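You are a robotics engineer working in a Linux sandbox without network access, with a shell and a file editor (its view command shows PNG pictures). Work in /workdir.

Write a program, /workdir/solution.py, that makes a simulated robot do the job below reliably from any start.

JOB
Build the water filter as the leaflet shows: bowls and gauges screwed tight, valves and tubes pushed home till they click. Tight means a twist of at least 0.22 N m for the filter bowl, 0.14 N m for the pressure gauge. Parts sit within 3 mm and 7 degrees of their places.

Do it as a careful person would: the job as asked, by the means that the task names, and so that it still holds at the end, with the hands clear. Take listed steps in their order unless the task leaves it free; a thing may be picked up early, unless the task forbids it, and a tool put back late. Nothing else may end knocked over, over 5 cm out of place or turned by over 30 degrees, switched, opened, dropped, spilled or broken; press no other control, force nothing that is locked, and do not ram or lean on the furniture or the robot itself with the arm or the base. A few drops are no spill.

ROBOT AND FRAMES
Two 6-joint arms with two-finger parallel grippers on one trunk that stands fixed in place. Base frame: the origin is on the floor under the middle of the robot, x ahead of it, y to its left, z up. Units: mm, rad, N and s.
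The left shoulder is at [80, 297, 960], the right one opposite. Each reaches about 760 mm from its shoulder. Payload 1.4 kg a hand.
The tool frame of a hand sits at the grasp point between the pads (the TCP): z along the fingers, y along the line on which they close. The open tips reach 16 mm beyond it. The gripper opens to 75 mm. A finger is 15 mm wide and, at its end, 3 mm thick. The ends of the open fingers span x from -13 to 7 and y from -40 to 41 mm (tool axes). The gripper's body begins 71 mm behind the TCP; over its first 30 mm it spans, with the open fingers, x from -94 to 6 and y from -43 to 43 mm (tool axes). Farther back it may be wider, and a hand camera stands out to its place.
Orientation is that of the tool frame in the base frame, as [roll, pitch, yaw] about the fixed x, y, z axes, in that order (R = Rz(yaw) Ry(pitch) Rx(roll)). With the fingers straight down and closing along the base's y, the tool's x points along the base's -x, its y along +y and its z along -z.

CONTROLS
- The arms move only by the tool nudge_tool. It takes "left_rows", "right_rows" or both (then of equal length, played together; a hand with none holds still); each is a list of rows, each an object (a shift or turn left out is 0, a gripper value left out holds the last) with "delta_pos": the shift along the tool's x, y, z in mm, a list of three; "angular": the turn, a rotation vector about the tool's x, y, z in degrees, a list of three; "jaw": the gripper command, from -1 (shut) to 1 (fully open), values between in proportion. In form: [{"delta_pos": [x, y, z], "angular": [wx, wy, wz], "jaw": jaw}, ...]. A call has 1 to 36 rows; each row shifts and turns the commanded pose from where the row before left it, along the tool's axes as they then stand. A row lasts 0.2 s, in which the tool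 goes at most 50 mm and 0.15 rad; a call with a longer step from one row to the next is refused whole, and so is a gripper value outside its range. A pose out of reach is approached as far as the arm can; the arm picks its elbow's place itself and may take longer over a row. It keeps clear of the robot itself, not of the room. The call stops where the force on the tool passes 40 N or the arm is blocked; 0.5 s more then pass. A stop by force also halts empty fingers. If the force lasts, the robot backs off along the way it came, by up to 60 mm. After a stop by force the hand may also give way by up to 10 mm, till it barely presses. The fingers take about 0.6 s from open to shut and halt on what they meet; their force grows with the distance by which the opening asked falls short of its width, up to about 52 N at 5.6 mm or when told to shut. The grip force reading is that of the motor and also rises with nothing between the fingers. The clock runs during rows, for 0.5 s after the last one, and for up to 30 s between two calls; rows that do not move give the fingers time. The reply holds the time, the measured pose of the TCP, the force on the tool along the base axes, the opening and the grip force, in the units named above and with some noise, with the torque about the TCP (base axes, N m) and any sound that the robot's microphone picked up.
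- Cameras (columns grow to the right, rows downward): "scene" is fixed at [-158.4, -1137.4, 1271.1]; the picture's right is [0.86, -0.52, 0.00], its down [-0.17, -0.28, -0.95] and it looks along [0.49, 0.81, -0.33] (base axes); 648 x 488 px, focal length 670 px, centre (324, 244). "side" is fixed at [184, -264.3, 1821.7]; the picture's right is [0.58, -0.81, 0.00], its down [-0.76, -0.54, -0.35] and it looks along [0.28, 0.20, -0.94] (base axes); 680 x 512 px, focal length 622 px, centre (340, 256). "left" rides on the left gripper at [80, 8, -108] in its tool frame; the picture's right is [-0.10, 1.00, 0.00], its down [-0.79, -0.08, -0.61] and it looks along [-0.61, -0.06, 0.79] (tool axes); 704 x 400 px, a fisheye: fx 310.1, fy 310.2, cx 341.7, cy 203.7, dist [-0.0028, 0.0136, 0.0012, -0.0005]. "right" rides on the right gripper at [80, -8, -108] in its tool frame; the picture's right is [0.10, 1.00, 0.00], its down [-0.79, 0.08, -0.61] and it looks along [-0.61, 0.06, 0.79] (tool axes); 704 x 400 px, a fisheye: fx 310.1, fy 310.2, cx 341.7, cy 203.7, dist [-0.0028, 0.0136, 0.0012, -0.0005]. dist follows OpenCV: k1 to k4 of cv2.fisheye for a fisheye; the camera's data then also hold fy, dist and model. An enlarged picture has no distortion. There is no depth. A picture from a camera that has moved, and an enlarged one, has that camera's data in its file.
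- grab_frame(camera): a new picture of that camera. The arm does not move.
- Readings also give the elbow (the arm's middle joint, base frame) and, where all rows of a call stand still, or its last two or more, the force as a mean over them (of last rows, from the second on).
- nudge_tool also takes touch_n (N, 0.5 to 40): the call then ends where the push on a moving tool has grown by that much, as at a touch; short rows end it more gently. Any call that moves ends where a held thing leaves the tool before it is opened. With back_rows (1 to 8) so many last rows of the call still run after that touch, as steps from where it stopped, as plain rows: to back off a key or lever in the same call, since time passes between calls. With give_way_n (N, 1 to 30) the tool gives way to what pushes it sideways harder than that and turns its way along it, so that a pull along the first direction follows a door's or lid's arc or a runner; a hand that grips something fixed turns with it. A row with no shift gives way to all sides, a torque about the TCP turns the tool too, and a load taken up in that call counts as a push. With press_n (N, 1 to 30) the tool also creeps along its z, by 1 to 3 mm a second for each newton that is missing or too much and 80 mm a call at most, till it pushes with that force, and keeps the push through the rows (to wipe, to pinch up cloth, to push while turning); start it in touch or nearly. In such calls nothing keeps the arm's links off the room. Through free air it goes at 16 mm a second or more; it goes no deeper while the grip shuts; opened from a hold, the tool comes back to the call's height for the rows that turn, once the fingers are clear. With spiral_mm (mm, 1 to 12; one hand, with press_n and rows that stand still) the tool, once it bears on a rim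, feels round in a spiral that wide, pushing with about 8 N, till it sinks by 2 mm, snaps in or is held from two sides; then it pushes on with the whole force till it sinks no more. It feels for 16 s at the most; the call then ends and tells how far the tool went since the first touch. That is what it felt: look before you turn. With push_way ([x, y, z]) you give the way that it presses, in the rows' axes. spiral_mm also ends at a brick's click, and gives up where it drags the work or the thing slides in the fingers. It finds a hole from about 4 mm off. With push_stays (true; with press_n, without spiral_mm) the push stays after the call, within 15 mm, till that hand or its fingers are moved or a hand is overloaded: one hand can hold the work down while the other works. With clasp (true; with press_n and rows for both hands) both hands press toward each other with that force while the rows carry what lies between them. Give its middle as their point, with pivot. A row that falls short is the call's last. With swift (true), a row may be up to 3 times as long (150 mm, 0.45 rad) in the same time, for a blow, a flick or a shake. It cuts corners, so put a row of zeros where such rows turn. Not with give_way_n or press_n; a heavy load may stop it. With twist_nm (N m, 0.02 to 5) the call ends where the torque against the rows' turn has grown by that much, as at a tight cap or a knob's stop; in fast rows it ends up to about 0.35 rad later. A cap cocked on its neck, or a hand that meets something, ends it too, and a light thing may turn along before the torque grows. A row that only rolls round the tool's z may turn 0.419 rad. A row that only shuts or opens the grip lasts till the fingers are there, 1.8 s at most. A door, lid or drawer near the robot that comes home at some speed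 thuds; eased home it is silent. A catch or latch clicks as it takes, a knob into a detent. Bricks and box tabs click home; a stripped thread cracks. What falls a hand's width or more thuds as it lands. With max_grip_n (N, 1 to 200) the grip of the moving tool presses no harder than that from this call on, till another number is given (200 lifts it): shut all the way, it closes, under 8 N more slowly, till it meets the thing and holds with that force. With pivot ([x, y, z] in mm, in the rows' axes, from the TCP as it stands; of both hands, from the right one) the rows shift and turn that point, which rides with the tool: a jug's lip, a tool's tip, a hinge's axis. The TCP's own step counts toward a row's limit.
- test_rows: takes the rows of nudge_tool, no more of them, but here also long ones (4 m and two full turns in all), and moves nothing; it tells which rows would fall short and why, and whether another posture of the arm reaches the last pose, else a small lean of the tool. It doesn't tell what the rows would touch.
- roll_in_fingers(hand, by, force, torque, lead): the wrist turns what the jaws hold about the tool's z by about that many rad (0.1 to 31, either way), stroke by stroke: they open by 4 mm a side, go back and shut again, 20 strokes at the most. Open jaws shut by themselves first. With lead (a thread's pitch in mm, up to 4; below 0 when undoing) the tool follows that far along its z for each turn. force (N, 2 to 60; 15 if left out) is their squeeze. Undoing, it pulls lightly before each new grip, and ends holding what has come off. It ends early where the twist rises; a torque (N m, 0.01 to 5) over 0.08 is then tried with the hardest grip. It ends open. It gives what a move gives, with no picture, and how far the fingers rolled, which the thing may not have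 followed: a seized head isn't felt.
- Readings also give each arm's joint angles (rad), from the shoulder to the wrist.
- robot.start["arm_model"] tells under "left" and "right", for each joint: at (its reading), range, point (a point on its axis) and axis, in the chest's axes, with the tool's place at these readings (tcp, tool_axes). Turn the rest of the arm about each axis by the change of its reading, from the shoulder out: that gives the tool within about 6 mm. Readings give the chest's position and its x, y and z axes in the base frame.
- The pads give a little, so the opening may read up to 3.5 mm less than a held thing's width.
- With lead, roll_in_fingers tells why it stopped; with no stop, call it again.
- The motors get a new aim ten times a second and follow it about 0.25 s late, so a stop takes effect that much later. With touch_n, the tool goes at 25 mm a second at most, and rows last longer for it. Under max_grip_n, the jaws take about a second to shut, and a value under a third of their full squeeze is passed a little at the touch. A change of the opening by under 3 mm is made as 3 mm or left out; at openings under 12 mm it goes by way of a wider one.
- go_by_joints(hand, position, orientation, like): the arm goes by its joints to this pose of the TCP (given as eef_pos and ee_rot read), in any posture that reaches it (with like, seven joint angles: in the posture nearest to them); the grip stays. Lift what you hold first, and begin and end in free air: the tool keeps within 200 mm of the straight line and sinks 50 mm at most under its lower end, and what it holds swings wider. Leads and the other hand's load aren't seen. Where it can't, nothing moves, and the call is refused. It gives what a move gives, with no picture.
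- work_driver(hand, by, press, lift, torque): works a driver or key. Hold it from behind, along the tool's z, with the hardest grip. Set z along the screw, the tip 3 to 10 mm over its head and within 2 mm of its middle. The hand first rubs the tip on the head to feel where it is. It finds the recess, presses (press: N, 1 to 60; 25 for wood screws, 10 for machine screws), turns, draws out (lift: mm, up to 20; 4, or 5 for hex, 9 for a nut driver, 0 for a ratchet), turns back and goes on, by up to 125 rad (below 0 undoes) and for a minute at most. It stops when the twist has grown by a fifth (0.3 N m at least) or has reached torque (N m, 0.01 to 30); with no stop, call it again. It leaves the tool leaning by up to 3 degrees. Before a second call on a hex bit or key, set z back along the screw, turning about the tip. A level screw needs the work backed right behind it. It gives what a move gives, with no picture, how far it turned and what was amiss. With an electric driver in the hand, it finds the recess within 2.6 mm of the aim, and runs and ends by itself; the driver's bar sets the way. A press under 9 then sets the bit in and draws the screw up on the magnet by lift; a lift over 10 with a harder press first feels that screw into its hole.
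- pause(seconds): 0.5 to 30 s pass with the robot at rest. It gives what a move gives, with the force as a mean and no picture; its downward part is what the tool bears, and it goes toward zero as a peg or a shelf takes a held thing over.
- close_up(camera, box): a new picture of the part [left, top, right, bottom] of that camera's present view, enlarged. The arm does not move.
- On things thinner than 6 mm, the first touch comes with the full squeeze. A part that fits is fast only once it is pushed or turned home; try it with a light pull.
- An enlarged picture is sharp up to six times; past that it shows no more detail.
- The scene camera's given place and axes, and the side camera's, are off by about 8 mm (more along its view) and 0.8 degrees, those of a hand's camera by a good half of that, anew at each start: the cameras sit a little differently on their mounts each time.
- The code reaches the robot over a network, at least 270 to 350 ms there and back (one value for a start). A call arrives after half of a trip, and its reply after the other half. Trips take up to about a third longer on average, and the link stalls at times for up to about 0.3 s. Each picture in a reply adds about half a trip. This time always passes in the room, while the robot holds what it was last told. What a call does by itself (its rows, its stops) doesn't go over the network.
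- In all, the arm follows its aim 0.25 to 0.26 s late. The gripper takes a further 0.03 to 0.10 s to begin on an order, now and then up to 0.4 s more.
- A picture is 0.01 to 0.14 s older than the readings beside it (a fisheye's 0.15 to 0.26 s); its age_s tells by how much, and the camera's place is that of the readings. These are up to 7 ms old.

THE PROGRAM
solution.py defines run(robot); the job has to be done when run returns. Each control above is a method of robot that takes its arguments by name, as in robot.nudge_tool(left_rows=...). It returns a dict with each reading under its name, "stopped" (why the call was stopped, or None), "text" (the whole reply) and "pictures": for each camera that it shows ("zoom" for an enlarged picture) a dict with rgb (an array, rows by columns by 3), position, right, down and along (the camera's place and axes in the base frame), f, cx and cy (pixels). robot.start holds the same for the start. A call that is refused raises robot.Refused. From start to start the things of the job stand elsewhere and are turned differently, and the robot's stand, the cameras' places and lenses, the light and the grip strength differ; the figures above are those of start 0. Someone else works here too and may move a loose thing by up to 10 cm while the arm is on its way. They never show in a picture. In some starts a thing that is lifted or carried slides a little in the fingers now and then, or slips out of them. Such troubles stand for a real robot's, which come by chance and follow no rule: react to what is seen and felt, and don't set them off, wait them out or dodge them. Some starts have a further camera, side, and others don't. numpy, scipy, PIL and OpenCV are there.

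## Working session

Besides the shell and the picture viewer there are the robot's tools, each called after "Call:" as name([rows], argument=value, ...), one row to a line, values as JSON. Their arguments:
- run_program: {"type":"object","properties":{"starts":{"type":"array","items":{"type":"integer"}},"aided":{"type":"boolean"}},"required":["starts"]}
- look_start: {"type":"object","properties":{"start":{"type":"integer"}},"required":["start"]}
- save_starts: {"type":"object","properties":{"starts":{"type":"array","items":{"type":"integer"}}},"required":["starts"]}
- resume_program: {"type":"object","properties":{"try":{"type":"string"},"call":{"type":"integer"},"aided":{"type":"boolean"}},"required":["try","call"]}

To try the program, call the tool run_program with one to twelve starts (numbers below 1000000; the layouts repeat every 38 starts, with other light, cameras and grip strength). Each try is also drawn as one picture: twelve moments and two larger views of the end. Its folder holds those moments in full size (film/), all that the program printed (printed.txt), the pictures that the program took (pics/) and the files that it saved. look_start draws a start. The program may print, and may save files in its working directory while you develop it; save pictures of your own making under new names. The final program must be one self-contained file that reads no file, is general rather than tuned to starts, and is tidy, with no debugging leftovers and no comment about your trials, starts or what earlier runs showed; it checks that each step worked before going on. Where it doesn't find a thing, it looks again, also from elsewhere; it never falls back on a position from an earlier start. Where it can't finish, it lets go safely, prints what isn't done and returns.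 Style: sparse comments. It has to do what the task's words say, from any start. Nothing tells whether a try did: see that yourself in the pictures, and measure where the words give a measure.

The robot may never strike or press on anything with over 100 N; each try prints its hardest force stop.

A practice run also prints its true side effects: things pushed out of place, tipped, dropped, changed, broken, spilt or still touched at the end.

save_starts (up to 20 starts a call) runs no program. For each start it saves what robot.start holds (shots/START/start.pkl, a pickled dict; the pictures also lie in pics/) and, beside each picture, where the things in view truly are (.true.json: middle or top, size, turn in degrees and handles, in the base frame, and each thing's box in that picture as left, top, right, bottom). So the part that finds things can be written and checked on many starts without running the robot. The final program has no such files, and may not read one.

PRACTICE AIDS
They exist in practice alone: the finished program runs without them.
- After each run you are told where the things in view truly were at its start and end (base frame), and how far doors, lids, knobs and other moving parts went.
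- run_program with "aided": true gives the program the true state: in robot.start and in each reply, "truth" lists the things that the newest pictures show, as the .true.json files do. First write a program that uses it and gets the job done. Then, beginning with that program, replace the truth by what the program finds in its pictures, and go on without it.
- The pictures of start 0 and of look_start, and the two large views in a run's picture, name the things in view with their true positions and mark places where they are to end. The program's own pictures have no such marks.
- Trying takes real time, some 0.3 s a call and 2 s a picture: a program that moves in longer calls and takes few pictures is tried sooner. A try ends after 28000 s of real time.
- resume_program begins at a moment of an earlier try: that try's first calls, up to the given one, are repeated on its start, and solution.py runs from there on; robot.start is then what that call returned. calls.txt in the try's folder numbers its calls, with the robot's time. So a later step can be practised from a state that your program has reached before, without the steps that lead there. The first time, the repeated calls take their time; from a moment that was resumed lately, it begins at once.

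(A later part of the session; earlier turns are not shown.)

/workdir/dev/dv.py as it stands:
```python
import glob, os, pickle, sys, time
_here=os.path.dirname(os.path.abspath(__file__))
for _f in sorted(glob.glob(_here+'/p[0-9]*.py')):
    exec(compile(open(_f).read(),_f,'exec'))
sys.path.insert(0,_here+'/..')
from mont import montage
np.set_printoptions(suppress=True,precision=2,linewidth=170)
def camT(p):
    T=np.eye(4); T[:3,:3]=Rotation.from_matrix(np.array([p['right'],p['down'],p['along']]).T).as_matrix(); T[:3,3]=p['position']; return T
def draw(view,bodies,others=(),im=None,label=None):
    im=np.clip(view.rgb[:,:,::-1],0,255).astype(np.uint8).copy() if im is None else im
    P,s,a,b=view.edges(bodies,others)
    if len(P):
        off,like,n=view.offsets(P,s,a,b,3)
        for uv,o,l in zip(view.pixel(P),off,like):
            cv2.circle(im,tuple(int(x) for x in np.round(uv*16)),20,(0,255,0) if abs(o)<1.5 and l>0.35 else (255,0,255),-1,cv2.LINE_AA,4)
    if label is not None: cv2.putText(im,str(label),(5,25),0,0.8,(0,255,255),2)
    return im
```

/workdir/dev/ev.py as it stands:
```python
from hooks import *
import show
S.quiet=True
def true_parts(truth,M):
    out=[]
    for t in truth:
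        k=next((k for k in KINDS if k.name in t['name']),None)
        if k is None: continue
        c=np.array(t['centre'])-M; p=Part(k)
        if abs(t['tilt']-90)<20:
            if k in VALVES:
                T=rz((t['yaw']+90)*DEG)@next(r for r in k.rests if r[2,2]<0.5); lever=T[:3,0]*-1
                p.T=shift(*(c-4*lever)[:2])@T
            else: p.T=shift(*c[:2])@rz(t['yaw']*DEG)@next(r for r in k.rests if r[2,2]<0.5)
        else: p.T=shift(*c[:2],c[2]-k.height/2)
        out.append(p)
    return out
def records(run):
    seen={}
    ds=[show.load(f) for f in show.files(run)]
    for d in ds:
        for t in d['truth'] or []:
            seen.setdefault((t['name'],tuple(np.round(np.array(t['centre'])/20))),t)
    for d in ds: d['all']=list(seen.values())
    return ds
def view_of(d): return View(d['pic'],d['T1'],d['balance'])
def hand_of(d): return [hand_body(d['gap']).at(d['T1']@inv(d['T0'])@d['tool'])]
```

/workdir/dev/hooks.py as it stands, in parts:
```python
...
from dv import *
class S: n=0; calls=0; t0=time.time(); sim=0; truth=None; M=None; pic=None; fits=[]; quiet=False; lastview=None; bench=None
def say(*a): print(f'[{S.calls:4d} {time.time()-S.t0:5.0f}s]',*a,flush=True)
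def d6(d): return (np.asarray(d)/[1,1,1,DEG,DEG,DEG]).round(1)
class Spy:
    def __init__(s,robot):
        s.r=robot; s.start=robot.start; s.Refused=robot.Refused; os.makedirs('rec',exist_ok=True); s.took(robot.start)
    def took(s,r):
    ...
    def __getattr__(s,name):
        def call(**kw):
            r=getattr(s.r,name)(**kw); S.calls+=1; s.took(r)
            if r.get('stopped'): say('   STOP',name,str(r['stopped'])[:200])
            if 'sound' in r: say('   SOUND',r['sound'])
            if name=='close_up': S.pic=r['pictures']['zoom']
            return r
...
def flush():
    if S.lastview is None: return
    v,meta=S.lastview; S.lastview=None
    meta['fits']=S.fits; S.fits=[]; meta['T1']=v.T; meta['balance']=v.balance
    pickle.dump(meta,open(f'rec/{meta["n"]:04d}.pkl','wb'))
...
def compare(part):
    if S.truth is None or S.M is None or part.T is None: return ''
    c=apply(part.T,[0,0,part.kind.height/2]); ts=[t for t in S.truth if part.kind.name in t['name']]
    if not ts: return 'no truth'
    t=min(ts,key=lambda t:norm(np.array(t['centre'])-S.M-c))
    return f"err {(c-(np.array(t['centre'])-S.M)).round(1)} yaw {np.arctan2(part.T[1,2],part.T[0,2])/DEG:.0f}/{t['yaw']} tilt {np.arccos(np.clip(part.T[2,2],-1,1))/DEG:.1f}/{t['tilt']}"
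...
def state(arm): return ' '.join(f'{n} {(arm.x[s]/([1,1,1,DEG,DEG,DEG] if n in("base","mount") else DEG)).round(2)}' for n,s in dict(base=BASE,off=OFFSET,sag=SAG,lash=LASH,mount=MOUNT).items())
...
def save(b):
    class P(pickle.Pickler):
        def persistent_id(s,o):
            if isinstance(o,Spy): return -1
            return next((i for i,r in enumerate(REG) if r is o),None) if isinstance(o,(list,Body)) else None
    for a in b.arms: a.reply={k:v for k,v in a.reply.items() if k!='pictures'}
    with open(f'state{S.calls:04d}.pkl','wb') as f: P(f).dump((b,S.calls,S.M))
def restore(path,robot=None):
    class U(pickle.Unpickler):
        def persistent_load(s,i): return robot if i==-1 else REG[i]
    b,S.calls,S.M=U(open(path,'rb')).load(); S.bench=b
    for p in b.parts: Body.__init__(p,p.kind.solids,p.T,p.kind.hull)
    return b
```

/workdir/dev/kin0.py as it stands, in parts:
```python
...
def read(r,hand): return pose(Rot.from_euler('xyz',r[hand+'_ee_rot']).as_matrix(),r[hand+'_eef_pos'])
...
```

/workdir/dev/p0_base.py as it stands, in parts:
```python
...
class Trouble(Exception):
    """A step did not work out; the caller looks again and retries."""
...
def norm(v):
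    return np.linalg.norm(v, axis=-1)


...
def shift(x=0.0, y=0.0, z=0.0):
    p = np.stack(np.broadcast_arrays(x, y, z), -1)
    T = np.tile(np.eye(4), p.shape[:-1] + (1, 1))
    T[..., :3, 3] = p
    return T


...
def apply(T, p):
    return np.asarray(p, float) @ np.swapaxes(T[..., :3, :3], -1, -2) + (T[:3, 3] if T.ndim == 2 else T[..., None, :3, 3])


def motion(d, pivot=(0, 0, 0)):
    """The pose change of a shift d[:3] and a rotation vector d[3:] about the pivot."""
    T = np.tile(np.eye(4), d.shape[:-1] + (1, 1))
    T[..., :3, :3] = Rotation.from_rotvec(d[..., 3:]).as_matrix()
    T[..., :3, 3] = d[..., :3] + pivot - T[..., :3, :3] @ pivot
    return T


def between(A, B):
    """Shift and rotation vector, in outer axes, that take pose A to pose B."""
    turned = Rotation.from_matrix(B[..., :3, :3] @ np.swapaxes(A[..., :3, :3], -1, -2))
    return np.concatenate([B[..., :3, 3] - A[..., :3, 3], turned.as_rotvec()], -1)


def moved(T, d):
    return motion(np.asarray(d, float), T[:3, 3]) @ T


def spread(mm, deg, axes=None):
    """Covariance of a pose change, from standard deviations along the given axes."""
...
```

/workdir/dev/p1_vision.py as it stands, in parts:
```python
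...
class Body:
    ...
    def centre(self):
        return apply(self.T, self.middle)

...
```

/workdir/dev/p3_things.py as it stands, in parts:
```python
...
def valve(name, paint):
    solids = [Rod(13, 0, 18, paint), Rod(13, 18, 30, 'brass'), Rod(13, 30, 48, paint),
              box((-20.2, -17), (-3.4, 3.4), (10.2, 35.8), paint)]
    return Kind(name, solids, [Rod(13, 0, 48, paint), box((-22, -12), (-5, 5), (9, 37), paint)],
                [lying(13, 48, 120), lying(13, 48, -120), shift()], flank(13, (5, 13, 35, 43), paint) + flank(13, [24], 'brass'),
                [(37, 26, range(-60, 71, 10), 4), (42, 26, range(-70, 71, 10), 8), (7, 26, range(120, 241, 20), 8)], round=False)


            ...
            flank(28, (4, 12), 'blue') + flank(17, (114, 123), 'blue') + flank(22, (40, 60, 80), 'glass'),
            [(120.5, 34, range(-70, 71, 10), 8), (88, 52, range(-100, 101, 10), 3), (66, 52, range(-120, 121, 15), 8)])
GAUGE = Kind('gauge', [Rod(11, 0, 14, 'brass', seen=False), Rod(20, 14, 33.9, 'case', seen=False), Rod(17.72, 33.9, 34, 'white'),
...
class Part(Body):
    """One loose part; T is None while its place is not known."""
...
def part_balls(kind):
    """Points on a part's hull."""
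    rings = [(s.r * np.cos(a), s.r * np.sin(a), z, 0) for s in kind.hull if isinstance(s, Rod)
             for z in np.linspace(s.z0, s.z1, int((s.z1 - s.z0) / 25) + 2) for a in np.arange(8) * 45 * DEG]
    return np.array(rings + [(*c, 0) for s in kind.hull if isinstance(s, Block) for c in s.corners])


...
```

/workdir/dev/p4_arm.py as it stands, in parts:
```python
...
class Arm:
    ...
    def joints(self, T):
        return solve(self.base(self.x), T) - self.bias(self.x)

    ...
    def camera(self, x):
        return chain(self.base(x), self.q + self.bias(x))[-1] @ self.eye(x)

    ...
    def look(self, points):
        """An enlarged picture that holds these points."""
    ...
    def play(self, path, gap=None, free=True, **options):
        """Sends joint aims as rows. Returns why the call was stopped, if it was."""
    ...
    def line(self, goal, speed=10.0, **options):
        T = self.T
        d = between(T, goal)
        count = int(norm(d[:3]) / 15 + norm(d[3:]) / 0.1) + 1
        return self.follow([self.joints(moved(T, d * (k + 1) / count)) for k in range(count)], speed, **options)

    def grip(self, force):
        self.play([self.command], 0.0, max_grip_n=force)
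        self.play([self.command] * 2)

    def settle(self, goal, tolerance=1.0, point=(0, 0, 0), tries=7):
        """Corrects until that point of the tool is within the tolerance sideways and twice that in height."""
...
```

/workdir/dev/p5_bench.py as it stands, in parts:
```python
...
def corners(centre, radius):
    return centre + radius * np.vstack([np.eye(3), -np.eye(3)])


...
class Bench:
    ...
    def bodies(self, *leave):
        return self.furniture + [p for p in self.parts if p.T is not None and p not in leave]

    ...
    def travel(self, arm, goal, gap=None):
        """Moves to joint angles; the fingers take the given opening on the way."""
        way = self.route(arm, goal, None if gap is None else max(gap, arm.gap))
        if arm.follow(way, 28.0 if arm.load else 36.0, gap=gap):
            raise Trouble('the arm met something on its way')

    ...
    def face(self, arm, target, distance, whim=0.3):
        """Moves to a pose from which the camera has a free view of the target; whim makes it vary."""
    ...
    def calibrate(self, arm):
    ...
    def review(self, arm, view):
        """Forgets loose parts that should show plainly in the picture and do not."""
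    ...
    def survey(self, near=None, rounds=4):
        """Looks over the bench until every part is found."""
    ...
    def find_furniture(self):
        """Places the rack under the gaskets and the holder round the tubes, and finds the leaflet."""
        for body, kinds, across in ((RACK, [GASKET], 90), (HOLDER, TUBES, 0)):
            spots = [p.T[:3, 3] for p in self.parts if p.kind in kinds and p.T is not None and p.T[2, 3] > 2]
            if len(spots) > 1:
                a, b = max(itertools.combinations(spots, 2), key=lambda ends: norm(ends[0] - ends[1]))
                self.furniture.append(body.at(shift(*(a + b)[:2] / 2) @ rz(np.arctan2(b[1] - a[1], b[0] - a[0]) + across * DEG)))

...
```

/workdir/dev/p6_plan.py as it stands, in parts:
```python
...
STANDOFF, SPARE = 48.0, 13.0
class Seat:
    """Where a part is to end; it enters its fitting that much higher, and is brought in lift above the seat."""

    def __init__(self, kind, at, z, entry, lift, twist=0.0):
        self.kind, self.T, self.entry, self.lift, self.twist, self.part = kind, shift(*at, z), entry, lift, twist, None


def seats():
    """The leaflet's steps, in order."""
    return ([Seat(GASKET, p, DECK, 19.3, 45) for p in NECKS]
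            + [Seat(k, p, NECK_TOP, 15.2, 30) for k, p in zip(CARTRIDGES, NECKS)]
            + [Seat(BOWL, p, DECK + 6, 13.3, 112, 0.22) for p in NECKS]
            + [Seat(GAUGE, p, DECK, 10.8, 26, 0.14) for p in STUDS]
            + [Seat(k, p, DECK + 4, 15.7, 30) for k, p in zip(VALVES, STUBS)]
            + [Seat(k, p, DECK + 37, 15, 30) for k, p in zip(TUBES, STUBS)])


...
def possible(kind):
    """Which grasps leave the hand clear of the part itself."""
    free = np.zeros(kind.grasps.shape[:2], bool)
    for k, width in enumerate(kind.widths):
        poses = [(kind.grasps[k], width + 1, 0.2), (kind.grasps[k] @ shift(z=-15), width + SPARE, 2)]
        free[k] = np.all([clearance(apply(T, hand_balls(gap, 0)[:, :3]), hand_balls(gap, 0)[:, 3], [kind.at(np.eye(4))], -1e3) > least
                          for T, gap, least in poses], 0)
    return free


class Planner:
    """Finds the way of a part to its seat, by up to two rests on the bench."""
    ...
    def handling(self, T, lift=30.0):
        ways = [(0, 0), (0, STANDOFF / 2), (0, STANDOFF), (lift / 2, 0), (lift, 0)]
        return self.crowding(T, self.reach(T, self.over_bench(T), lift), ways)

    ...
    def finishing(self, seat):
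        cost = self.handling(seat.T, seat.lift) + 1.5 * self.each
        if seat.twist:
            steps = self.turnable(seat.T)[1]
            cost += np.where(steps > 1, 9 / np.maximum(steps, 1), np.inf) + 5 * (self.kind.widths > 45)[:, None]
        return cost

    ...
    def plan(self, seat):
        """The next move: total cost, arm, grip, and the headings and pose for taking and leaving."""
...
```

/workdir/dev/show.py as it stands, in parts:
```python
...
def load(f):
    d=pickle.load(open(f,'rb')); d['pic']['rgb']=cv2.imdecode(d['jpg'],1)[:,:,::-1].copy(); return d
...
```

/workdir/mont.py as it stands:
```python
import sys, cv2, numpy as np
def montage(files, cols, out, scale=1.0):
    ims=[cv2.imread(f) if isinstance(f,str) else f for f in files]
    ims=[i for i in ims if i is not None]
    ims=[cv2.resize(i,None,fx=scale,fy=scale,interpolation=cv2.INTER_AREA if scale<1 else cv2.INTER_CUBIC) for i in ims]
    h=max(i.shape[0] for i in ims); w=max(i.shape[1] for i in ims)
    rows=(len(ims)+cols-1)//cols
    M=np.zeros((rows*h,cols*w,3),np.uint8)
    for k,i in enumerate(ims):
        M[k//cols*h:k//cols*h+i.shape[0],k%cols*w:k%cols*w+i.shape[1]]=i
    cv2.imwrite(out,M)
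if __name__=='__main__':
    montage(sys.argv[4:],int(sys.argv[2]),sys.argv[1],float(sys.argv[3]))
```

```bash
cd /workdir/dev; python - <<'EOF'
s=open('p3_things.py').read()
s=s.replace("box((-22, -12), (-5, 5), (9, 37), paint)]","box((-20.5, -12), (-3.6, 3.6), (10, 36), paint)]")
s=s.replace("[(37, 26, range(-60, 71, 10), 4), (42, 26, range(-70, 71, 10), 8), (7, 26, range(120, 241, 20), 8)], round=False)",
 "[(38, 26, range(-60, 71, 10), 5), (40, 26, range(-90, 91, 10), 11), (8, 26, range(110, 251, 20), 11)], round=False)")
s=s.replace("[(120.5, 34, range(-70, 71, 10), 8), (88, 52, range(-100, 101, 10), 3), (66, 52, range(-120, 121, 15), 8)])",
 "[(120.5, 34, range(-90, 91, 10), 8), (88, 52, range(-100, 101, 10), 3), (64, 52, range(-150, 151, 15), 8),\n             (8, 56, range(100, 261, 10), 8)])")
open('p3_things.py','w').write(s)
s=open('p6_plan.py').read()
s=s.replace('''    """Where a part is to end; it enters its fitting that much higher, and is brought in lift above the seat."""

    def __init__(self, kind, at, z, entry, lift, twist=0.0):
        self.kind, self.T, self.entry, self.lift, self.twist, self.part = kind, shift(*at, z), entry, lift, twist, None
''','''    """Where a part is to end. Above that: where it enters its fitting, is brought in, and is let go."""

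    def __init__(self, kind, at, z, entry, lift, drop=0.0, twist=0.0):
        self.kind, self.T, self.part = kind, shift(*at, z), None
        self.entry, self.lift, self.drop, self.twist = entry, lift, drop, twist
''')
s=s.replace("DECK, 19.3, 45)","DECK, 19.3, 45, drop=10)").replace("112, 0.22)","112, twist=0.22)").replace("26, 0.14)","26, twist=0.14)")
s=s.replace("cost = self.handling(seat.T, seat.lift) + 1.5 * self.each","cost = self.handling(shift(z=seat.drop) @ seat.T, seat.lift - seat.drop) + 1.5 * self.each")
s=s.replace("width + SPARE, 2)]","width + SPARE, 1)]")
open('p6_plan.py','w').write(s)
EOF
export OMP_NUM_THREADS=1; (timeout 570 python pl1.py 0 1 2 3 4 5 > /tmp/a.txt &  timeout 570 python pl1.py 6 7 8 9 10 11 > /tmp/b.txt; wait); head -32 /tmp/a.txt; cat /tmp/a.txt /tmp/b.txt | tail -n +33 | grep -E "layout|FAIL|c[12][0-9]\."
```

```text
layout 0 [565. -15. 740.] 15
  gasket               at [-150.   88.] | c4.4 l h3 t25 270>330 seat 0.3s
  gasket               at [-150.    0.] | c4.6 r h3 t30 75>30 seat 0.3s
  gasket               at [-150.  -88.] | c4.4 r h3 t25 105>15 seat 0.2s
  sediment cartridge   at [-35. 420.] | c2.7 l h68 t30 0>315 seat 0.2s
  carbon cartridge     at [-201.  343.] | c2.9 l h68 t40 45>315 seat 0.2s
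  polishing cartridge  at [-91. 253.] | c3.1 l h68 t50 0>330 seat 0.2s
  bowl                 at [-135. -323.] | c7.1 r h64 t-45 165>105 [-205. -230.] | c4.6 l h120 t50 270>15 seat 0.9s
  bowl                 at [ 195. -317.] FAIL 0.5s
  bowl                 at [-194. -442.] | c7.6 r h120 t90 0>30 [ 115. -430.] | c4.6 r h120 t50 0>60 seat 0.7s
  gauge                at [-164.  197.] | c7.6 l h25 t50 30>315 seat 0.3s
  gauge                at [ 67. 371.] | c8.5 l h25 t30 0>15 [-213.  220.] | c6.1 r h25 t50 0>75 seat 0.6s
  inlet valve          at [  8. 295.] | c9.2 l h8 t110 240>240 [-210.  199.]L | c5.4 l h40 t60 240>240 [-220.  470.] | c2.7 l h38 t30 300>300 seat 9.4s
  outlet valve         at [ -86. -453.] | c5.3 r h40 t50 240>240 [-220. -480.] | c2.7 r h40 t30 15>15 seat 0.6s
  inlet tube           at [ -73. -365.] | c3.1 r h62 t50 0>30 seat 0.2s
  outlet tube          at [ -17. -365.] | c2.6 r h62 t20 0>0 seat 0.2s
layout 1 [565.  85. 740.] 15
  gasket               at [-150.   88.] | c4.2 l h3 t20 255>315 seat 0.2s
  gasket               at [-150.    0.] | c4.4 l h3 t25 270>315 seat 0.3s
  gasket               at [-150.  -88.] | c4.6 l h3 t30 285>330 seat 0.3s
  sediment cartridge   at [-135.  320.] | c2.7 l h68 t30 0>0 seat 0.1s
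  carbon cartridge     at [-197.  175.] | c2.7 l h68 t30 0>0 seat 0.2s
  polishing cartridge  at [-46. 407.] | c2.9 l h68 t40 0>0 seat 0.1s
  bowl                 at [-125. -249.] | c6.6 r h120 t90 0>60 seat 0.2s
  bowl                 at [ 127. -283.] | c7.2 r h120 t-60 165>135 [-205. -280.] | c4.6 l h120 t50 255>15 seat 0.8s
  bowl                 at [-198. -436.] | c5.4 r h120 t80 0>75 seat 0.2s
  gauge                at [-119.  185.] | c7.6 l h25 t50 30>315 seat 0.3s
  gauge                at [  2. 314.] | c8.5 l h25 t15 0>0 [-213.  220.] | c6.1 r h25 t50 60>75 seat 0.6s
  inlet valve          at [-193.  402.] | c9.2 l h8 t110 240>240 [-186.  399.]L | c5.4 l h40 t50 240>240 [-220. -280.] | c2.7 l h38 t30 300>300 seat 9.4s
  outlet valve         at [ -72. -128.] | c12.9 r h40 t80 225>225 [-198. -504.]L | c5.3 r h40 t50 240>240 [-220. -380.] | c2.7 r h40 t30 15>15 seat 3.1s
  inlet tube           at [ -73. -365.] | c3.9 l h62 t70 315>15 seat 0.2s
  outlet tube          at [ -17. -365.] | c2.7 r h62 t30 0>0 seat 0.2s
layout 2 [515.  35. 740.] 15
layout 3 [515. -15. 740.] 15
layout 4 [ 515. -115.  740.] 15
  bowl                 at [ 191. -320.] | c12.4 r h64 t-90 210>210 [ 153. -325.]L | c4.6 r h120 t60 30>45 seat 0.9s
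layout 5 [565.  35. 740.] 15
layout 6 [ 565. -115.  740.] 15
  bowl                 at [ 127. -288.] | c14.0 r h64 t90 30>30 [ 153. -325.]L | c6.0 r h120 t80 30>60 seat 0.7s
layout 7 [ 565. -115.  740.] 15
layout 8 [ 565. -115.  740.] 15
layout 9 [565.  35. 740.] 15
  bowl                 at [ -16. -252.] FAIL 0.4s
  bowl                 at [ 123. -317.] | c17.0 r h64 t-105 150>210 [ 121. -316.]L | c7.5 r h120 t90 30>60 seat 0.7s
  inlet valve          at [144. 287.] FAIL 1.0s
  outlet valve         at [-85. -77.] FAIL 1.0s
layout 10 [565. -15. 740.] 15
layout 11 [565.  85. 740.] 15
```

```bash
cd /workdir/dev; cat > p7_hand.py <<'EOF'
# ---------------------------------------------------------------- handling

class Hands(Bench):
    """Takes parts, carries them and puts them down."""

    def refresh(self, arm, part):
        """Looks at a part and its neighbours from above. Returns whether any has been moved."""
        near = [p for p in self.parts if p.T is not None and not p.fitted and norm(p.centre - part.centre) < 170]
        before = [p.centre for p in near]
        self.face(arm, part.centre, 250)
        view = arm.look(corners(part.centre, 150))
        self.review(arm, view)
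        for p in sorted(near, key=lambda p: p is part):
            if p.T is not None:
                p.doubt = 3.0
                self.see(arm, view, p, [p.T], 0.6, 0.7)
        return any(p.T is None or norm(p.centre - c) > 4 for p, c in zip(near, before))

    def take(self, arm, part, grip, heading):
        kind, grasp, back = part.kind, part.kind.grasps[grip, heading], shift(z=-STANDOFF)
        self.use(arm)
        self.travel(arm, arm.joints(part.T @ grasp @ back), min(kind.widths[grip] + SPARE, OPEN))
        for part.doubt in (4.0, 1.5, 1.0):
            arm.settle(part.T @ grasp @ back, 3.0)
            if not self.see(arm, arm.look(corners(part.centre, 1.1 * part.radius + 12)), part, [part.T]):
                part.T = None
                raise Trouble(f'the {kind.name} is not where it was')
            if part.doubt < 4 and norm(between(arm.T, part.T @ grasp @ back)[:3]) < 5:
                break
        goal = part.T @ grasp
        arm.settle(goal @ shift(z=-14), 1.5)
        arm.settle(goal, 1.0)
        arm.grip(kind.force)
        arm.load, part.T = (part, inv(arm.T) @ part.T), None
        if abs(arm.gap - kind.widths[grip] + 1.5) > 6:
            raise Trouble(f'the fingers missed the {kind.name}')
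        arm.line(shift(z=30) @ arm.T)

    def see_held(self, arm, view, mm, deg):
        """Corrects how the part lies in the fingers."""
        part, held = arm.load
        T = arm.T @ held
        prior = spread(mm, deg, arm.T)
        if part.kind.round:
            keep = np.eye(6) - np.outer(np.r_[0, 0, 0, T[:3, 2]], np.r_[0, 0, 0, T[:3, 2]])
            prior = keep @ prior @ keep
        view.T = arm.camera(arm.x)
        fit = view.fit([part.at(T)], self.bodies() + arm.own()[:1], arm.T[:3, 3], prior)
        if fit.share > 0.45 and fit.count > 30:
            arm.load = part, inv(arm.T) @ motion(fit.step, arm.T[:3, 3]) @ T
        return fit.share > 0.45 and fit.count > 30

    def look_held(self, arm, extra=()):
        part, held = arm.load
        return arm.look(np.vstack([apply(arm.T @ held, part_balls(part.kind)[:, :3]), corners(arm.T[:3, 3], 35), *extra]))

    def let_go(self, arm):
        """Opens the fingers a little and backs them off."""
        (part, held), arm.load = arm.load, None
        part.T = arm.T @ held
        arm.play([arm.command] * 2, min(arm.gap + SPARE + 2, OPEN))
        arm.line(arm.T @ shift(z=-STANDOFF))

    def put_down(self, arm, T):
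        part = arm.load[0]
        self.travel(arm, arm.joints(shift(z=30) @ T @ inv(arm.load[1])))
        self.see_held(arm, self.look_held(arm), [1, 0.5, 1], [1, 3, 1])
        arm.settle(shift(z=10) @ T @ inv(arm.load[1]), 2.0)
        arm.line(shift(z=-6) @ T @ inv(arm.load[1]), 2.0, touch_n=3.0, free=False)
        self.let_go(arm)
        part.T, part.doubt = shift(*(part.T - T)[:2, 3]) @ T, 3.0

    def align(self, arm, goal, tolerance=0.6):
        """Brings the held part to a pose over the manifold, by looking at both."""
        for turn in range(5):
            arm.settle(goal @ inv(arm.load[1]), 2.5 if turn == 0 else tolerance, arm.load[1][:3, 3])
            view = self.look_held(arm, [corners(goal[:3, 3] - 25 * Z, 70)])
            seen = self.fix(arm, view, goal[:3, 3]) & self.see_held(arm, view, [1, 0.5, 1], [1, 2, 1])
            miss = between(arm.T @ arm.load[1], goal)
            if turn and seen and norm(miss[:2]) < 1.6 * tolerance and norm(miss[3:5]) < 2 * DEG:
                return
        raise Trouble('the part could not be lined up')


EOF
cat > /workdir/solution.py <<'EOF'
import sys
sys.path.insert(0,'/workdir/dev')
from hooks import *
def run(robot):
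    b=Hands(Spy(robot)); S.quiet=True
    try:
        for arm in b.arms:
            b.calibrate(arm); say(state(arm))
        b.survey(rounds=3); b.find_furniture(); b.floor=0
        for p in b.parts: say('RES',p.kind.name,None if p.T is None else p.centre.round(1),compare(p),p.sure)
        save(b)
    finally: flush()
EOF
sed -i 's/for p in b.parts: Body.__init__/for p in b.parts: Body.__init__/' hooks.py; python -c "import hooks"
```

```text
(no output)
```

Call:
run_program(starts=[38,39,40], aided=true)

```text
start 38: the program ran to its end; ended at 125 s after 77 calls; force stops 0; side effects: none; picture: runs/012_start38/film.png
truly, at the start (base frame, mm): bowl gasket middle [415.0, 73.0, 755.0], turned -90.0 degrees; sediment cartridge middle [530.0, 405.0, 782.0], turned 81.0 degrees; bowl gasket middle [415.0, -15.0, 755.0], turned -90.0 degrees; carbon cartridge middle [364.0, 328.0, 782.0], turned 160.0 degrees; bowl gasket middle [415.0, -103.0, 755.0], turned -90.0 degrees; polishing cartridge middle [474.0, 238.0, 782.0], turned -152.0 degrees; filter bowl middle [761.0, -331.0, 767.0], turned 51.0 degrees; filter bowl middle [372.0, -457.0, 767.0], turned 25.0 degrees; filter bowl middle [429.0, -338.0, 767.0], turned -175.0 degrees; pressure gauge middle [401.0, 182.0, 757.0], turned 7.0 degrees; inlet valve middle [576.0, 281.0, 751.0], turned -152.0 degrees; inlet tube middle [492.0, -380.0, 781.0], turned -90.0 degrees; pressure gauge middle [632.0, 356.0, 757.0], turned 103.0 degrees; outlet valve middle [481.0, -471.0, 751.0], turned 135.0 degrees; outlet tube middle [548.0, -380.0, 781.0], turned -90.0 degrees
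truly, at the end (base frame, mm): bowl gasket middle [415.0, 73.0, 755.0], turned -90.0 degrees; sediment cartridge middle [530.0, 405.0, 782.0], turned 81.0 degrees; bowl gasket middle [415.0, -15.0, 755.0], turned -90.0 degrees; carbon cartridge middle [364.0, 328.0, 782.0], turned 160.0 degrees; bowl gasket middle [415.0, -103.0, 755.0], turned -90.0 degrees; polishing cartridge middle [474.0, 238.0, 782.0], turned -152.0 degrees; filter bowl middle [761.0, -331.0, 767.0], turned 51.0 degrees; filter bowl middle [372.0, -457.0, 767.0], turned 25.0 degrees; filter bowl middle [429.0, -338.0, 767.0], turned -175.0 degrees; pressure gauge middle [401.0, 182.0, 757.0], turned 7.0 degrees; inlet valve middle [576.0, 281.0, 751.0], turned -152.0 degrees; inlet tube middle [492.0, -380.0, 781.0], turned -90.0 degrees; pressure gauge middle [632.0, 356.0, 757.0], turned 103.0 degrees; outlet valve middle [481.0, -471.0, 751.0], turned 135.0 degrees; outlet tube middle [548.0, -380.0, 781.0], turned -90.0 degrees
[  59   109s]    see carbon cartridge True (array([-202.4,  345.2,   43.7]), 'err [-1.4  2.2  1.7] yaw -2/160.0 tilt 0.7/0')
[  60   111s]    see gauge True (array([ 68.1, 371.8,  14.5]), 'err [ 1.2  0.8 -1. ] yaw -25/103.0 tilt 0.5/0')
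[  68   126s]    see bowl True (array([-134. , -323.8,   26.8]), 'err [ 1.1 -0.9 -0.2] yaw -177/-175.0 tilt 89.2/91')
[  69   127s]    see bowl False 
[  70   130s]    see inlet tube True (array([ -73.5, -364.6,   41.4]), 'err [-0.5  0.4  0.4] yaw 57/-90.0 tilt 0.1/0')
[  71   132s]    see outlet tube True (array([ -17.5, -365.2,   41.4]), 'err [-0.5 -0.2  0.4] yaw -162/-90.0 tilt 0.1/0')
[  75   139s]    see bowl True (array([ 198.6, -316. ,   26.8]), 'err [ 3.2  0.7 -0.2] yaw 51/51.0 tilt 91.4/91')
[  76   141s]    see bowl True (array([-192.4, -442.6,   27.1]), 'err [ 1.4 -0.2  0.1] yaw 25/25.0 tilt 90.6/91')
[  77   143s]    see outlet valve True (array([ -84.9, -453.1,    9.4]), 'err [ 3.7 -2.5  2.4] yaw -135/135.0 tilt 90.0/90')
[  77   143s] RES gasket [-149.4   89.2   14.6] err [ 0.6  1.2 -0.4] yaw -11/-90.0 tilt 0.4/0 True
[  77   143s] RES gasket [-149.2    0.8   14.8] err [ 0.8  0.8 -0.2] yaw 27/-90.0 tilt 0.3/0 True
[  77   143s] RES gasket [-149.2  -87.    15.2] err [0.8 1.  0.2] yaw 41/-90.0 tilt 0.4/0 True
[  77   143s] RES bowl [-134.  -323.8   26.8] err [ 1.1 -0.9 -0.2] yaw -177/-175.0 tilt 89.2/91 True
[  77   143s] RES bowl [ 198.6 -316.    26.8] err [ 3.2  0.7 -0.2] yaw 51/51.0 tilt 91.4/91 True
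[  77   143s] RES bowl [-192.4 -442.6   27.1] err [ 1.4 -0.2  0.1] yaw 25/25.0 tilt 90.6/91 True
[  77   143s] RES inlet valve [  6.8 296.6   8.6] err [2.3 3.4 1.6] yaw -62/-152.0 tilt 90.3/90 True
[  77   143s] RES outlet valve [ -84.9 -453.1    9.4] err [ 3.7 -2.5  2.4] yaw -135/135.0 tilt 90.0/90 True
[  77   143s] RES inlet tube [ -73.5 -364.6   41.4] err [-0.5  0.4  0.4] yaw 57/-90.0 tilt 0.1/0 True
[  77   143s] RES outlet tube [ -17.5 -365.2   41.4] err [-0.5 -0.2  0.4] yaw -162/-90.0 tilt 0.1/0 True
[  77   143s] RES polishing cartridge [-92.1 252.7  44.6] err [-1.1 -0.3  2.6] yaw -19/-152.0 tilt 0.4/0 True
[  77   143s] RES carbon cartridge [-202.4  345.2   43.7] err [-1.4  2.2  1.7] yaw -2/160.0 tilt 0.7/0 True
[  77   143s] RES sediment cartridge [-36.4 418.   43. ] err [-1.4 -2.   1. ] yaw -41/81.0 tilt 0.4/0 True
[  77   143s] RES gauge [-163.1  198.1   14. ] err [ 0.9  1.1 -1.5] yaw 10/7.0 tilt 0.8/0 True
[  77   143s] RES gauge [ 68.1 371.8  14.5] err [ 1.2  0.8 -1. ] yaw -25/103.0 tilt 0.5/0 True

start 39: the program ran to its end; ended at 124 s after 79 calls; force stops 0; side effects: none; picture: runs/012_start39/film.png
truly, at the start (base frame, mm): bowl gasket middle [415.0, 173.0, 755.0], turned -90.0 degrees; sediment cartridge middle [430.0, 405.0, 782.0], turned 173.0 degrees; bowl gasket middle [415.0, 85.0, 755.0], turned -90.0 degrees; carbon cartridge middle [368.0, 260.0, 782.0], turned -136.0 degrees; bowl gasket middle [415.0, -3.0, 755.0], turned -90.0 degrees; polishing cartridge middle [519.0, 492.0, 782.0], turned -70.0 degrees; filter bowl middle [368.0, -351.0, 767.0], turned 0.0 degrees; filter bowl middle [441.0, -165.0, 767.0], turned -39.0 degrees; filter bowl middle [691.0, -197.0, 767.0], turned 144.0 degrees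; pressure gauge middle [446.0, 270.0, 757.0], turned 8.0 degrees; inlet valve middle [371.0, 490.0, 751.0], turned -59.0 degrees; inlet tube middle [492.0, -280.0, 781.0], turned -90.0 degrees; pressure gauge middle [567.0, 399.0, 757.0], turned 127.0 degrees; outlet valve middle [489.0, -42.0, 751.0], turned -2.0 degrees; outlet tube middle [548.0, -280.0, 781.0], turned -90.0 degrees
truly, at the end (base frame, mm): bowl gasket middle [415.0, 173.0, 755.0], turned -90.0 degrees; sediment cartridge middle [430.0, 405.0, 782.0], turned 173.0 degrees; bowl gasket middle [415.0, 85.0, 755.0], turned -90.0 degrees; carbon cartridge middle [368.0, 260.0, 782.0], turned -136.0 degrees; bowl gasket middle [415.0, -3.0, 755.0], turned -90.0 degrees; polishing cartridge middle [519.0, 492.0, 782.0], turned -70.0 degrees; filter bowl middle [368.0, -351.0, 767.0], turned 0.0 degrees; filter bowl middle [441.0, -165.0, 767.0], turned -39.0 degrees; filter bowl middle [691.0, -197.0, 767.0], turned 144.0 degrees; pressure gauge middle [446.0, 270.0, 757.0], turned 8.0 degrees; inlet valve middle [371.0, 490.0, 751.0], turned -59.0 degrees; inlet tube middle [492.0, -280.0, 781.0], turned -90.0 degrees; pressure gauge middle [567.0, 399.0, 757.0], turned 127.0 degrees; outlet valve middle [489.0, -42.0, 751.0], turned -2.0 degrees; outlet tube middle [548.0, -280.0, 781.0], turned -90.0 degrees
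 1.9] yaw 31/-59.0 tilt 90.2/90')
[  61   111s]    see polishing cartridge True (array([-50.4, 404.6,  43.4]), 'err [-4.4 -2.4  1.4] yaw 52/-70.0 tilt 0.2/0')
[  62   112s]    see gauge True (array([ -0. , 313. ,  13.9]), 'err [-2.  -1.  -1.6] yaw 51/127.0 tilt 0.5/0')
[  71   131s]    see bowl True (array([-123.9, -250.5,   26.7]), 'err [ 0.9 -1.1 -0.3] yaw -39/-39.0 tilt 92.0/91')
[  72   134s]    see outlet valve True (array([ -71.3, -128.9,    9. ]), 'err [-2.4 -1.2  2.1] yaw 88/-2.0 tilt 90.1/90')
[  73   136s]    see inlet tube True (array([ -73. , -365.2,   41.4]), 'err [ 0.  -0.2  0.4] yaw 43/-90.0 tilt 0.4/0')
[  74   137s]    see outlet tube True (array([ -17.4, -365. ,   41.4]), 'err [-0.4  0.   0.4] yaw 49/-90.0 tilt 0.4/0')
[  78   144s]    see bowl True (array([-195.6, -438.9,   26.8]), 'err [ 2.3 -3.  -0.2] yaw -1/0.0 tilt 91.5/91')
[  79   146s]    see bowl True (array([ 126.2, -285.2,   27.1]), 'err [-0.5 -2.7  0.1] yaw 145/144.0 tilt 89.7/91')
[  79   146s] RES gasket [-150.2   88.2   14.5] err [-0.2  0.2 -0.5] yaw -5/-90.0 tilt 0.4/0 True
[  79   146s] RES gasket [-150.2   -0.3   14.7] err [-0.2 -0.3 -0.3] yaw -31/-90.0 tilt 0.1/0 True
[  79   146s] RES gasket [-150.4  -88.3   14.9] err [-0.4 -0.3 -0.1] yaw 117/-90.0 tilt 0.2/0 True
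[  79   146s] RES bowl [-123.9 -250.5   26.7] err [ 0.9 -1.1 -0.3] yaw -39/-39.0 tilt 92.0/91 True
[  79   146s] RES bowl [-195.6 -438.9   26.8] err [ 2.3 -3.  -0.2] yaw -1/0.0 tilt 91.5/91 True
[  79   146s] RES bowl [ 126.2 -285.2   27.1] err [-0.5 -2.7  0.1] yaw 145/144.0 tilt 89.7/91 True
[  79   146s] RES inlet valve [-195.7  400.5    8.8] err [-4.8  1.7  1.9] yaw 31/-59.0 tilt 90.2/90 True
[  79   146s] RES outlet valve [ -71.3 -128.9    9. ] err [-2.4 -1.2  2.1] yaw 88/-2.0 tilt 90.1/90 False
[  79   146s] RES inlet tube [ -73.  -365.2   41.4] err [ 0.  -0.2  0.4] yaw 43/-90.0 tilt 0.4/0 True
[  79   146s] RES outlet tube [ -17.4 -365.    41.4] err [-0.4  0.   0.4] yaw 49/-90.0 tilt 0.4/0 True
[  79   146s] RES polishing cartridge [-50.4 404.6  43.4] err [-4.4 -2.4  1.4] yaw 52/-70.0 tilt 0.2/0 True
[  79   146s] RES carbon cartridge [-197.3  173.7   44.2] err [-0.3 -1.3  2.2] yaw -35/-136.0 tilt 0.3/0 True
[  79   146s] RES sediment cartridge [-136.4  315.7   43.9] err [-1.4 -4.3  1.9] yaw -80/173.0 tilt 0.4/0 True
[  79   146s] RES gauge [-118.6  184.7   13.6] err [ 0.4 -0.2 -1.9] yaw 29/8.0 tilt 0.7/0 True
[  79   146s] RES gauge [ -0.  313.   13.9] err [-2.  -1.  -1.6] yaw 51/127.0 tilt 0.5/0 True

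start 40: the program ran to its end; ended at 121 s after 74 calls; force stops 0; side effects: none; picture: runs/012_start40/film.png
truly, at the start (base frame, mm): bowl gasket middle [365.0, 123.0, 755.0], turned -90.0 degrees; sediment cartridge middle [658.0, 301.0, 782.0], turned 30.0 degrees; bowl gasket middle [365.0, 35.0, 755.0], turned -90.0 degrees; carbon cartridge middle [500.0, 386.0, 782.0], turned -176.0 degrees; bowl gasket middle [365.0, -53.0, 755.0], turned -90.0 degrees; polishing cartridge middle [377.0, 223.0, 782.0], turned -150.0 degrees; filter bowl middle [351.0, -217.0, 767.0], turned 61.0 degrees; filter bowl middle [393.0, -431.0, 767.0], turned -105.0 degrees; filter bowl middle [632.0, -299.0, 767.0], turned -82.0 degrees; pressure gauge middle [578.0, 433.0, 757.0], turned 112.0 degrees; inlet valve middle [316.0, 227.0, 751.0], turned -9.0 degrees; inlet tube middle [442.0, -330.0, 781.0], turned -90.0 degrees; pressure gauge middle [550.0, 298.0, 757.0], turned 110.0 degrees; outlet valve middle [328.0, -411.0, 751.0], turned 19.0 degrees; outlet tube middle [498.0, -330.0, 781.0], turned -90.0 degrees
truly, at the end (base frame, mm): bowl gasket middle [365.0, 123.0, 755.0], turned -90.0 degrees; sediment cartridge middle [658.0, 301.0, 782.0], turned 30.0 degrees; bowl gasket middle [365.0, 35.0, 755.0], turned -90.0 degrees; carbon cartridge middle [500.0, 386.0, 782.0], turned -176.0 degrees; bowl gasket middle [365.0, -53.0, 755.0], turned -90.0 degrees; polishing cartridge middle [377.0, 223.0, 782.0], turned -150.0 degrees; filter bowl middle [351.0, -217.0, 767.0], turned 61.0 degrees; filter bowl middle [393.0, -431.0, 767.0], turned -105.0 degrees; filter bowl middle [632.0, -299.0, 767.0], turned -82.0 degrees;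 pressure gauge middle [578.0, 433.0, 757.0], turned 112.0 degrees; inlet valve middle [316.0, 227.0, 751.0], turned -9.0 degrees; inlet tube middle [442.0, -330.0, 781.0], turned -90.0 degrees; pressure gauge middle [550.0, 298.0, 757.0], turned 110.0 degrees; outlet valve middle [328.0, -411.0, 751.0], turned 19.0 degrees; outlet tube middle [498.0, -330.0, 781.0], turned -90.0 degrees
), 'err [-4.9 -3.5  0.5] yaw -147/30.0 tilt 0.6/0')
[  58   108s]    see gauge True (array([ 38. , 261.6,  14.9]), 'err [ 3.  -1.4 -0.6] yaw 5/110.0 tilt 0.3/0')
[  59   109s]    see gauge True (array([ 65.3, 397.9,  15.1]), 'err [ 2.4 -0.1 -0.4] yaw 9/112.0 tilt 0.2/0')
[  66   124s]    see bowl True (array([-164.4, -254.6,   26.5]), 'err [ 0.1 -1.8 -0.5] yaw 62/61.0 tilt 89.6/91')
[  67   126s]    see bowl True (array([ 118.5, -334.6,   26.3]), 'err [ 1.6 -1.6 -0.7] yaw -81/-82.0 tilt 91.2/91')
[  68   129s]    see outlet tube True (array([ -15.6, -366.4,   41.5]), 'err [ 1.4 -1.4  0.5] yaw 48/-90.0 tilt 0.2/0')
[  72   136s]    see bowl True (array([-119.9, -469. ,   26.8]), 'err [ 1.8 -3.9 -0.2] yaw -105/-105.0 tilt 90.5/91')
[  73   139s]    see outlet valve True (array([-183.1, -449.3,    9.4]), 'err [-2.9 -5.1  2.5] yaw 109/19.0 tilt 90.5/90')
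[  74   140s]    see inlet tube True (array([ -72.5, -367.7,   41.3]), 'err [ 0.5 -2.7  0.3] yaw 92/-90.0 tilt 0.6/0')
[  74   140s] RES gasket [-149.    87.1   14.6] err [ 1.  -0.9 -0.4] yaw 13/-90.0 tilt 0.3/0 True
[  74   140s] RES gasket [-149.3   -1.1   15. ] err [ 0.7 -1.1  0. ] yaw 93/-90.0 tilt 0.2/0 True
[  74   140s] RES gasket [-149.4  -88.8   15.3] err [ 0.6 -0.8  0.3] yaw 68/-90.0 tilt 0.3/0 True
[  74   140s] RES bowl [-164.4 -254.6   26.5] err [ 0.1 -1.8 -0.5] yaw 62/61.0 tilt 89.6/91 True
[  74   140s] RES bowl [ 118.5 -334.6   26.3] err [ 1.6 -1.6 -0.7] yaw -81/-82.0 tilt 91.2/91 True
[  74   140s] RES bowl [-119.9 -469.    26.8] err [ 1.8 -3.9 -0.2] yaw -105/-105.0 tilt 90.5/91 True
[  74   140s] RES inlet valve [-194.4  190.6    9.2] err [-2.3  0.2  2.2] yaw 81/-9.0 tilt 90.0/90 True
[  74   140s] RES outlet valve [-183.1 -449.3    9.4] err [-2.9 -5.1  2.5] yaw 109/19.0 tilt 90.5/90 True
[  74   140s] RES inlet tube [ -72.5 -367.7   41.3] err [ 0.5 -2.7  0.3] yaw 92/-90.0 tilt 0.6/0 True
[  74   140s] RES outlet tube [ -15.6 -366.4   41.5] err [ 1.4 -1.4  0.5] yaw 48/-90.0 tilt 0.2/0 True
[  74   140s] RES polishing cartridge [-138.5  186.2   44.7] err [-0.5 -1.8  2.7] yaw 4/-150.0 tilt 0.3/0 True
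[  74   140s] RES carbon cartridge [-16.5 347.1  43.2] err [-1.5 -3.9  1.2] yaw -55/-176.0 tilt 0.3/0 True
[  74   140s] RES sediment cartridge [138.1 262.5  42.5] err [-4.9 -3.5  0.5] yaw -147/30.0 tilt 0.6/0 True
[  74   140s] RES gauge [ 38.  261.6  14.9] err [ 3.  -1.4 -0.6] yaw 5/110.0 tilt 0.3/0 True
[  74   140s] RES gauge [ 65.3 397.9  15.1] err [ 2.4 -0.1 -0.4] yaw 9/112.0 tilt 0.2/0 True
```

```bash
cd /workdir; head -3 runs/012_start38/calls.txt | cut -c1-200; tail -2 runs/012_start38/calls.txt | cut -c1-200; ls runs/012_start38
cd dev; python - <<'EOF'
s=open('hooks.py').read()
s=s.replace("def say(*a): print(f'[{S.calls:4d} {time.time()-S.t0:5.0f}s]',*a,flush=True)",
"def say(*a): print(f'[{S.calls:4d} {time.time()-S.t0:5.0f}s]',*a,flush=True,file=S.out)")
s=s.replace("class S: n=0;","class S: out=None; n=0;")
s=s.replace("s.r=robot;","S.out=open('log.txt','a'); s.r=robot;")
s=s.replace("            if 'sound' in r: say('   SOUND',r['sound'])\n","            snd=[l for l in r.get('text','').splitlines() if 'sound' in l.lower() or 'microphone' in l.lower()]\n            if snd: say('   SOUND',snd)\n            S.last=r\n")
s+='''
def resume(robot,run):
    spy=Spy(robot); b=restore(run if run.endswith('.pkl') else sorted(glob.glob(f'/workdir/runs/{run}*/state*.pkl'))[-1],spy)
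    b.__class__=globals().get('Job',Hands); return b
def rel(arm):
    r=arm.reply; n=arm.name
    return f"F {np.round(r[n+'_contact_force'],1)} M {np.round(r[n+'_torque'],2)} gap {r[n+'_finger_gap']:.1f} grip {r[n+'_grasp_force']:.1f}"
def held(arm):
    p,G=arm.load; T=arm.T@G; q=Part(p.kind); q.T=T
    return f'held at {T[:3,3].round(1)} lean {(T[:2,2]/DEG).round(1)} '+compare(q)
def snap(arm,points):
    v=arm.look(points); return v
'''
open('hooks.py','w').write(s)
EOF
cat > /workdir/solution.py <<'EOF'
import sys
sys.path.insert(0,'/workdir/dev')
from hooks import *
def run(robot):
    b=resume(robot,'012_start38')
    try:
        seat=seats()[0]; part=min([p for p in b.parts if p.kind is seat.kind],key=lambda p:norm(p.centre-seat.T[:3,3]))
        c,arm,g,take,put,rest=Planner(b,part).plan(seat); say('plan',arm.name,g,take,put)
        say('moved',b.refresh(arm,part))
        b.take(arm,part,g,take); say('taken',rel(arm))
        say(b.see_held(arm,b.look_held(arm),[2,1,2],[2,4,2]),held(arm))
        goal=seat.T@rz(HEADINGS[put]-HEADINGS[take])
        b.travel(arm,arm.joints(shift(z=seat.lift)@goal@inv(arm.load[1])))
        b.align(arm,shift(z=seat.entry+4)@goal); say(held(arm)); save(b)
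        arm.line(shift(z=seat.drop)@goal@inv(arm.load[1]),3.0); say(rel(arm))
        b.see_held(arm,b.look_held(arm),[2,1,2],[2,4,2]); say(held(arm))
        b.let_go(arm); part.T=seat.T; part.doubt=2
        b.see(arm,arm.look(corners(part.centre,50)),part,[part.T]); save(b)
    finally: flush()
EOF
```

```text
1 3.1 s nudge_tool
2 6.0 s nudge_tool
3 6.4 s close_up
76 122.9 s close_up
77 124.3 s close_up
calls.txt
film
film.png
pics
printed.txt
rec
solution.py
state0077.pkl
```

Call:
resume_program(try="012_start38", call=77, aided=true)

```text
start 38: the program crashed; ended at 158 s after 20 calls; force stops 0; side effects: sink gasket0 is still touched; picture: runs/013_start38/film.png
truly, at the start (base frame, mm): bowl gasket middle [415.0, 73.0, 755.0], turned -90.0 degrees; sediment cartridge middle [530.0, 405.0, 782.0], turned 81.0 degrees; bowl gasket middle [415.0, -15.0, 755.0], turned -90.0 degrees; carbon cartridge middle [364.0, 328.0, 782.0], turned 160.0 degrees; bowl gasket middle [415.0, -103.0, 755.0], turned -90.0 degrees; polishing cartridge middle [474.0, 238.0, 782.0], turned -152.0 degrees; filter bowl middle [761.0, -331.0, 767.0], turned 51.0 degrees; filter bowl middle [372.0, -457.0, 767.0], turned 25.0 degrees; filter bowl middle [429.0, -338.0, 767.0], turned -175.0 degrees; pressure gauge middle [401.0, 182.0, 757.0], turned 7.0 degrees; inlet valve middle [576.0, 281.0, 751.0], turned -152.0 degrees; inlet tube middle [492.0, -380.0, 781.0], turned -90.0 degrees; pressure gauge middle [632.0, 356.0, 757.0], turned 103.0 degrees; outlet valve middle [481.0, -471.0, 751.0], turned 135.0 degrees; outlet tube middle [548.0, -380.0, 781.0], turned -90.0 degrees
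truly, at the end (base frame, mm): bowl gasket middle [415.0, 72.0, 755.0], turned -88.0 degrees; sediment cartridge middle [530.0, 405.0, 782.0], turned 81.0 degrees; bowl gasket middle [415.0, -15.0, 755.0], turned -90.0 degrees; carbon cartridge middle [364.0, 328.0, 782.0], turned 160.0 degrees; bowl gasket middle [415.0, -103.0, 755.0], turned -90.0 degrees; polishing cartridge middle [474.0, 238.0, 782.0], turned -152.0 degrees; filter bowl middle [761.0, -331.0, 767.0], turned 51.0 degrees; filter bowl middle [372.0, -457.0, 767.0], turned 25.0 degrees; filter bowl middle [429.0, -338.0, 767.0], turned -175.0 degrees; pressure gauge middle [401.0, 182.0, 757.0], turned 7.0 degrees; inlet valve middle [576.0, 281.0, 751.0], turned -152.0 degrees; inlet tube middle [492.0, -380.0, 781.0], turned -90.0 degrees; pressure gauge middle [632.0, 356.0, 757.0], turned 103.0 degrees; outlet valve middle [481.0, -471.0, 751.0], turned 135.0 degrees; outlet tube middle [548.0, -380.0, 781.0], turned -90.0 degrees; leaflet middle [738.0, -8.0, 873.0], turned -89.0 degrees
Traceback (most recent call last):
  File "solution.py", line 10, in run
    b.take(arm,part,g,take); say('taken',rel(arm))
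    ~~~~~~^^^^^^^^^^^^^^^^^
  File "/workdir/dev/p7_hand.py", line 36, in take
    raise Trouble(f'the fingers missed the {kind.name}')
dv.Trouble: the fingers missed the gasket
```

```bash
cd /workdir; cat runs/013_start38/log.txt; tail -12 runs/013_start38/calls.txt | tr '\n' ';'; ls runs/013_start38/film runs/013_start38/rec; cd dev; python show.py 013 3 0.6 81 85 86
```

```text
[  77    63s] plan left 4 19 22
[  81    68s]       fit gasket share 0.85 n 105 step [ 0.2 -2.4 -0.3  0.  -0.  -0. ] sd [5.5 5.4 1.3 0.7 0.7 0.3] f 446
[  81    69s]       fit gasket share 0.71 n 75 step [ 0.  -2.  -0.3 -0.1  0.  -0. ] sd [5.5 5.4 1.4 0.7 0.7 0.3] f 446
[  81    69s]       fit gauge share 1.00 n 108 step [ 0.2 -2.  -0.6 -0.1 -0.2 -0. ] sd [5.5 5.4 1.5 0.7 0.7 0.3] f 446
[  81    69s]       fit gasket share 0.71 n 75 step [ 0.  -2.  -0.3 -0.1  0.  -0. ] sd [4.  3.8 1.7 0.8 0.8 0.6] f 446
[  81    69s]    see gasket True (array([-149.2,   -0.9,   14.7]), 'err [ 0.8 -0.9 -0.3] yaw 32/-90.0 tilt 0.4/0')
[  81    69s]       fit gauge share 1.00 n 108 step [ 0.2 -1.7 -0.6 -0.1 -0.2 -0. ] sd [3.8 3.6 1.7 0.8 0.8 0.6] f 446
[  81    69s]    see gauge True (array([-163.1,  196.7,   13.8]), 'err [ 0.9 -0.3 -1.7] yaw 13/7.0 tilt 0.7/0')
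[  81    69s]       fit gasket share 0.83 n 103 step [ 0.  -1.7 -0.2  0.  -0.  -0. ] sd [3.6 3.5 1.4 0.8 0.8 0.6] f 446
[  81    69s]    see gasket True (array([-149.4,   87.6,   14.5]), 'err [ 0.6 -0.4 -0.5] yaw -17/-90.0 tilt 0.5/0')
[  81    69s] moved False
[  85    73s]       fit gasket share 0.88 n 141 step [ 2.1 -1.2  0.2 -0.8 -0.1 -0. ] sd [4.9 4.7 1.9 0.9 0.9 0.6] f 1494
[  85    73s]    see gasket True (array([-147.8,   86.9,   14.5]), 'err [ 2.2 -1.1 -0.5] yaw 51/-90.0 tilt 0.7/0')
[  86    74s]       fit gasket share 0.83 n 134 step [-0.   0.  -0.  -0.1 -0.   0. ] sd [3.  2.7 1.5 0.8 0.8 0.6] f 1505
[  86    74s]    see gasket True (array([-147.8,   86.9,   14.5]), 'err [ 2.2 -1.1 -0.5] yaw 58/-90.0 tilt 0.8/0')
86 140.9 s close_up;87 143.5 s nudge_tool;88 144.8 s nudge_tool;89 146.1 s nudge_tool;90 147.8 s nudge_tool;91 149.1 s nudge_tool;92 150.4 s nudge_tool;93 151.7 s nudge_tool;94 153.0 s nudge_tool;95 154.2 s nudge_tool;96 156.9 s nudge_tool;97 158.2 s nudge_tool;runs/013_start38/film:
00_0s.png
01_11s.png
02_21s.png
03_38s.png
04_52s.png
05_66s.png
06_89s.png
07_101s.png
08_113s.png
09_128s.png
10_146s.png
11_158s.png

runs/013_start38/rec:
0081.pkl
0085.pkl
0086.pkl
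```

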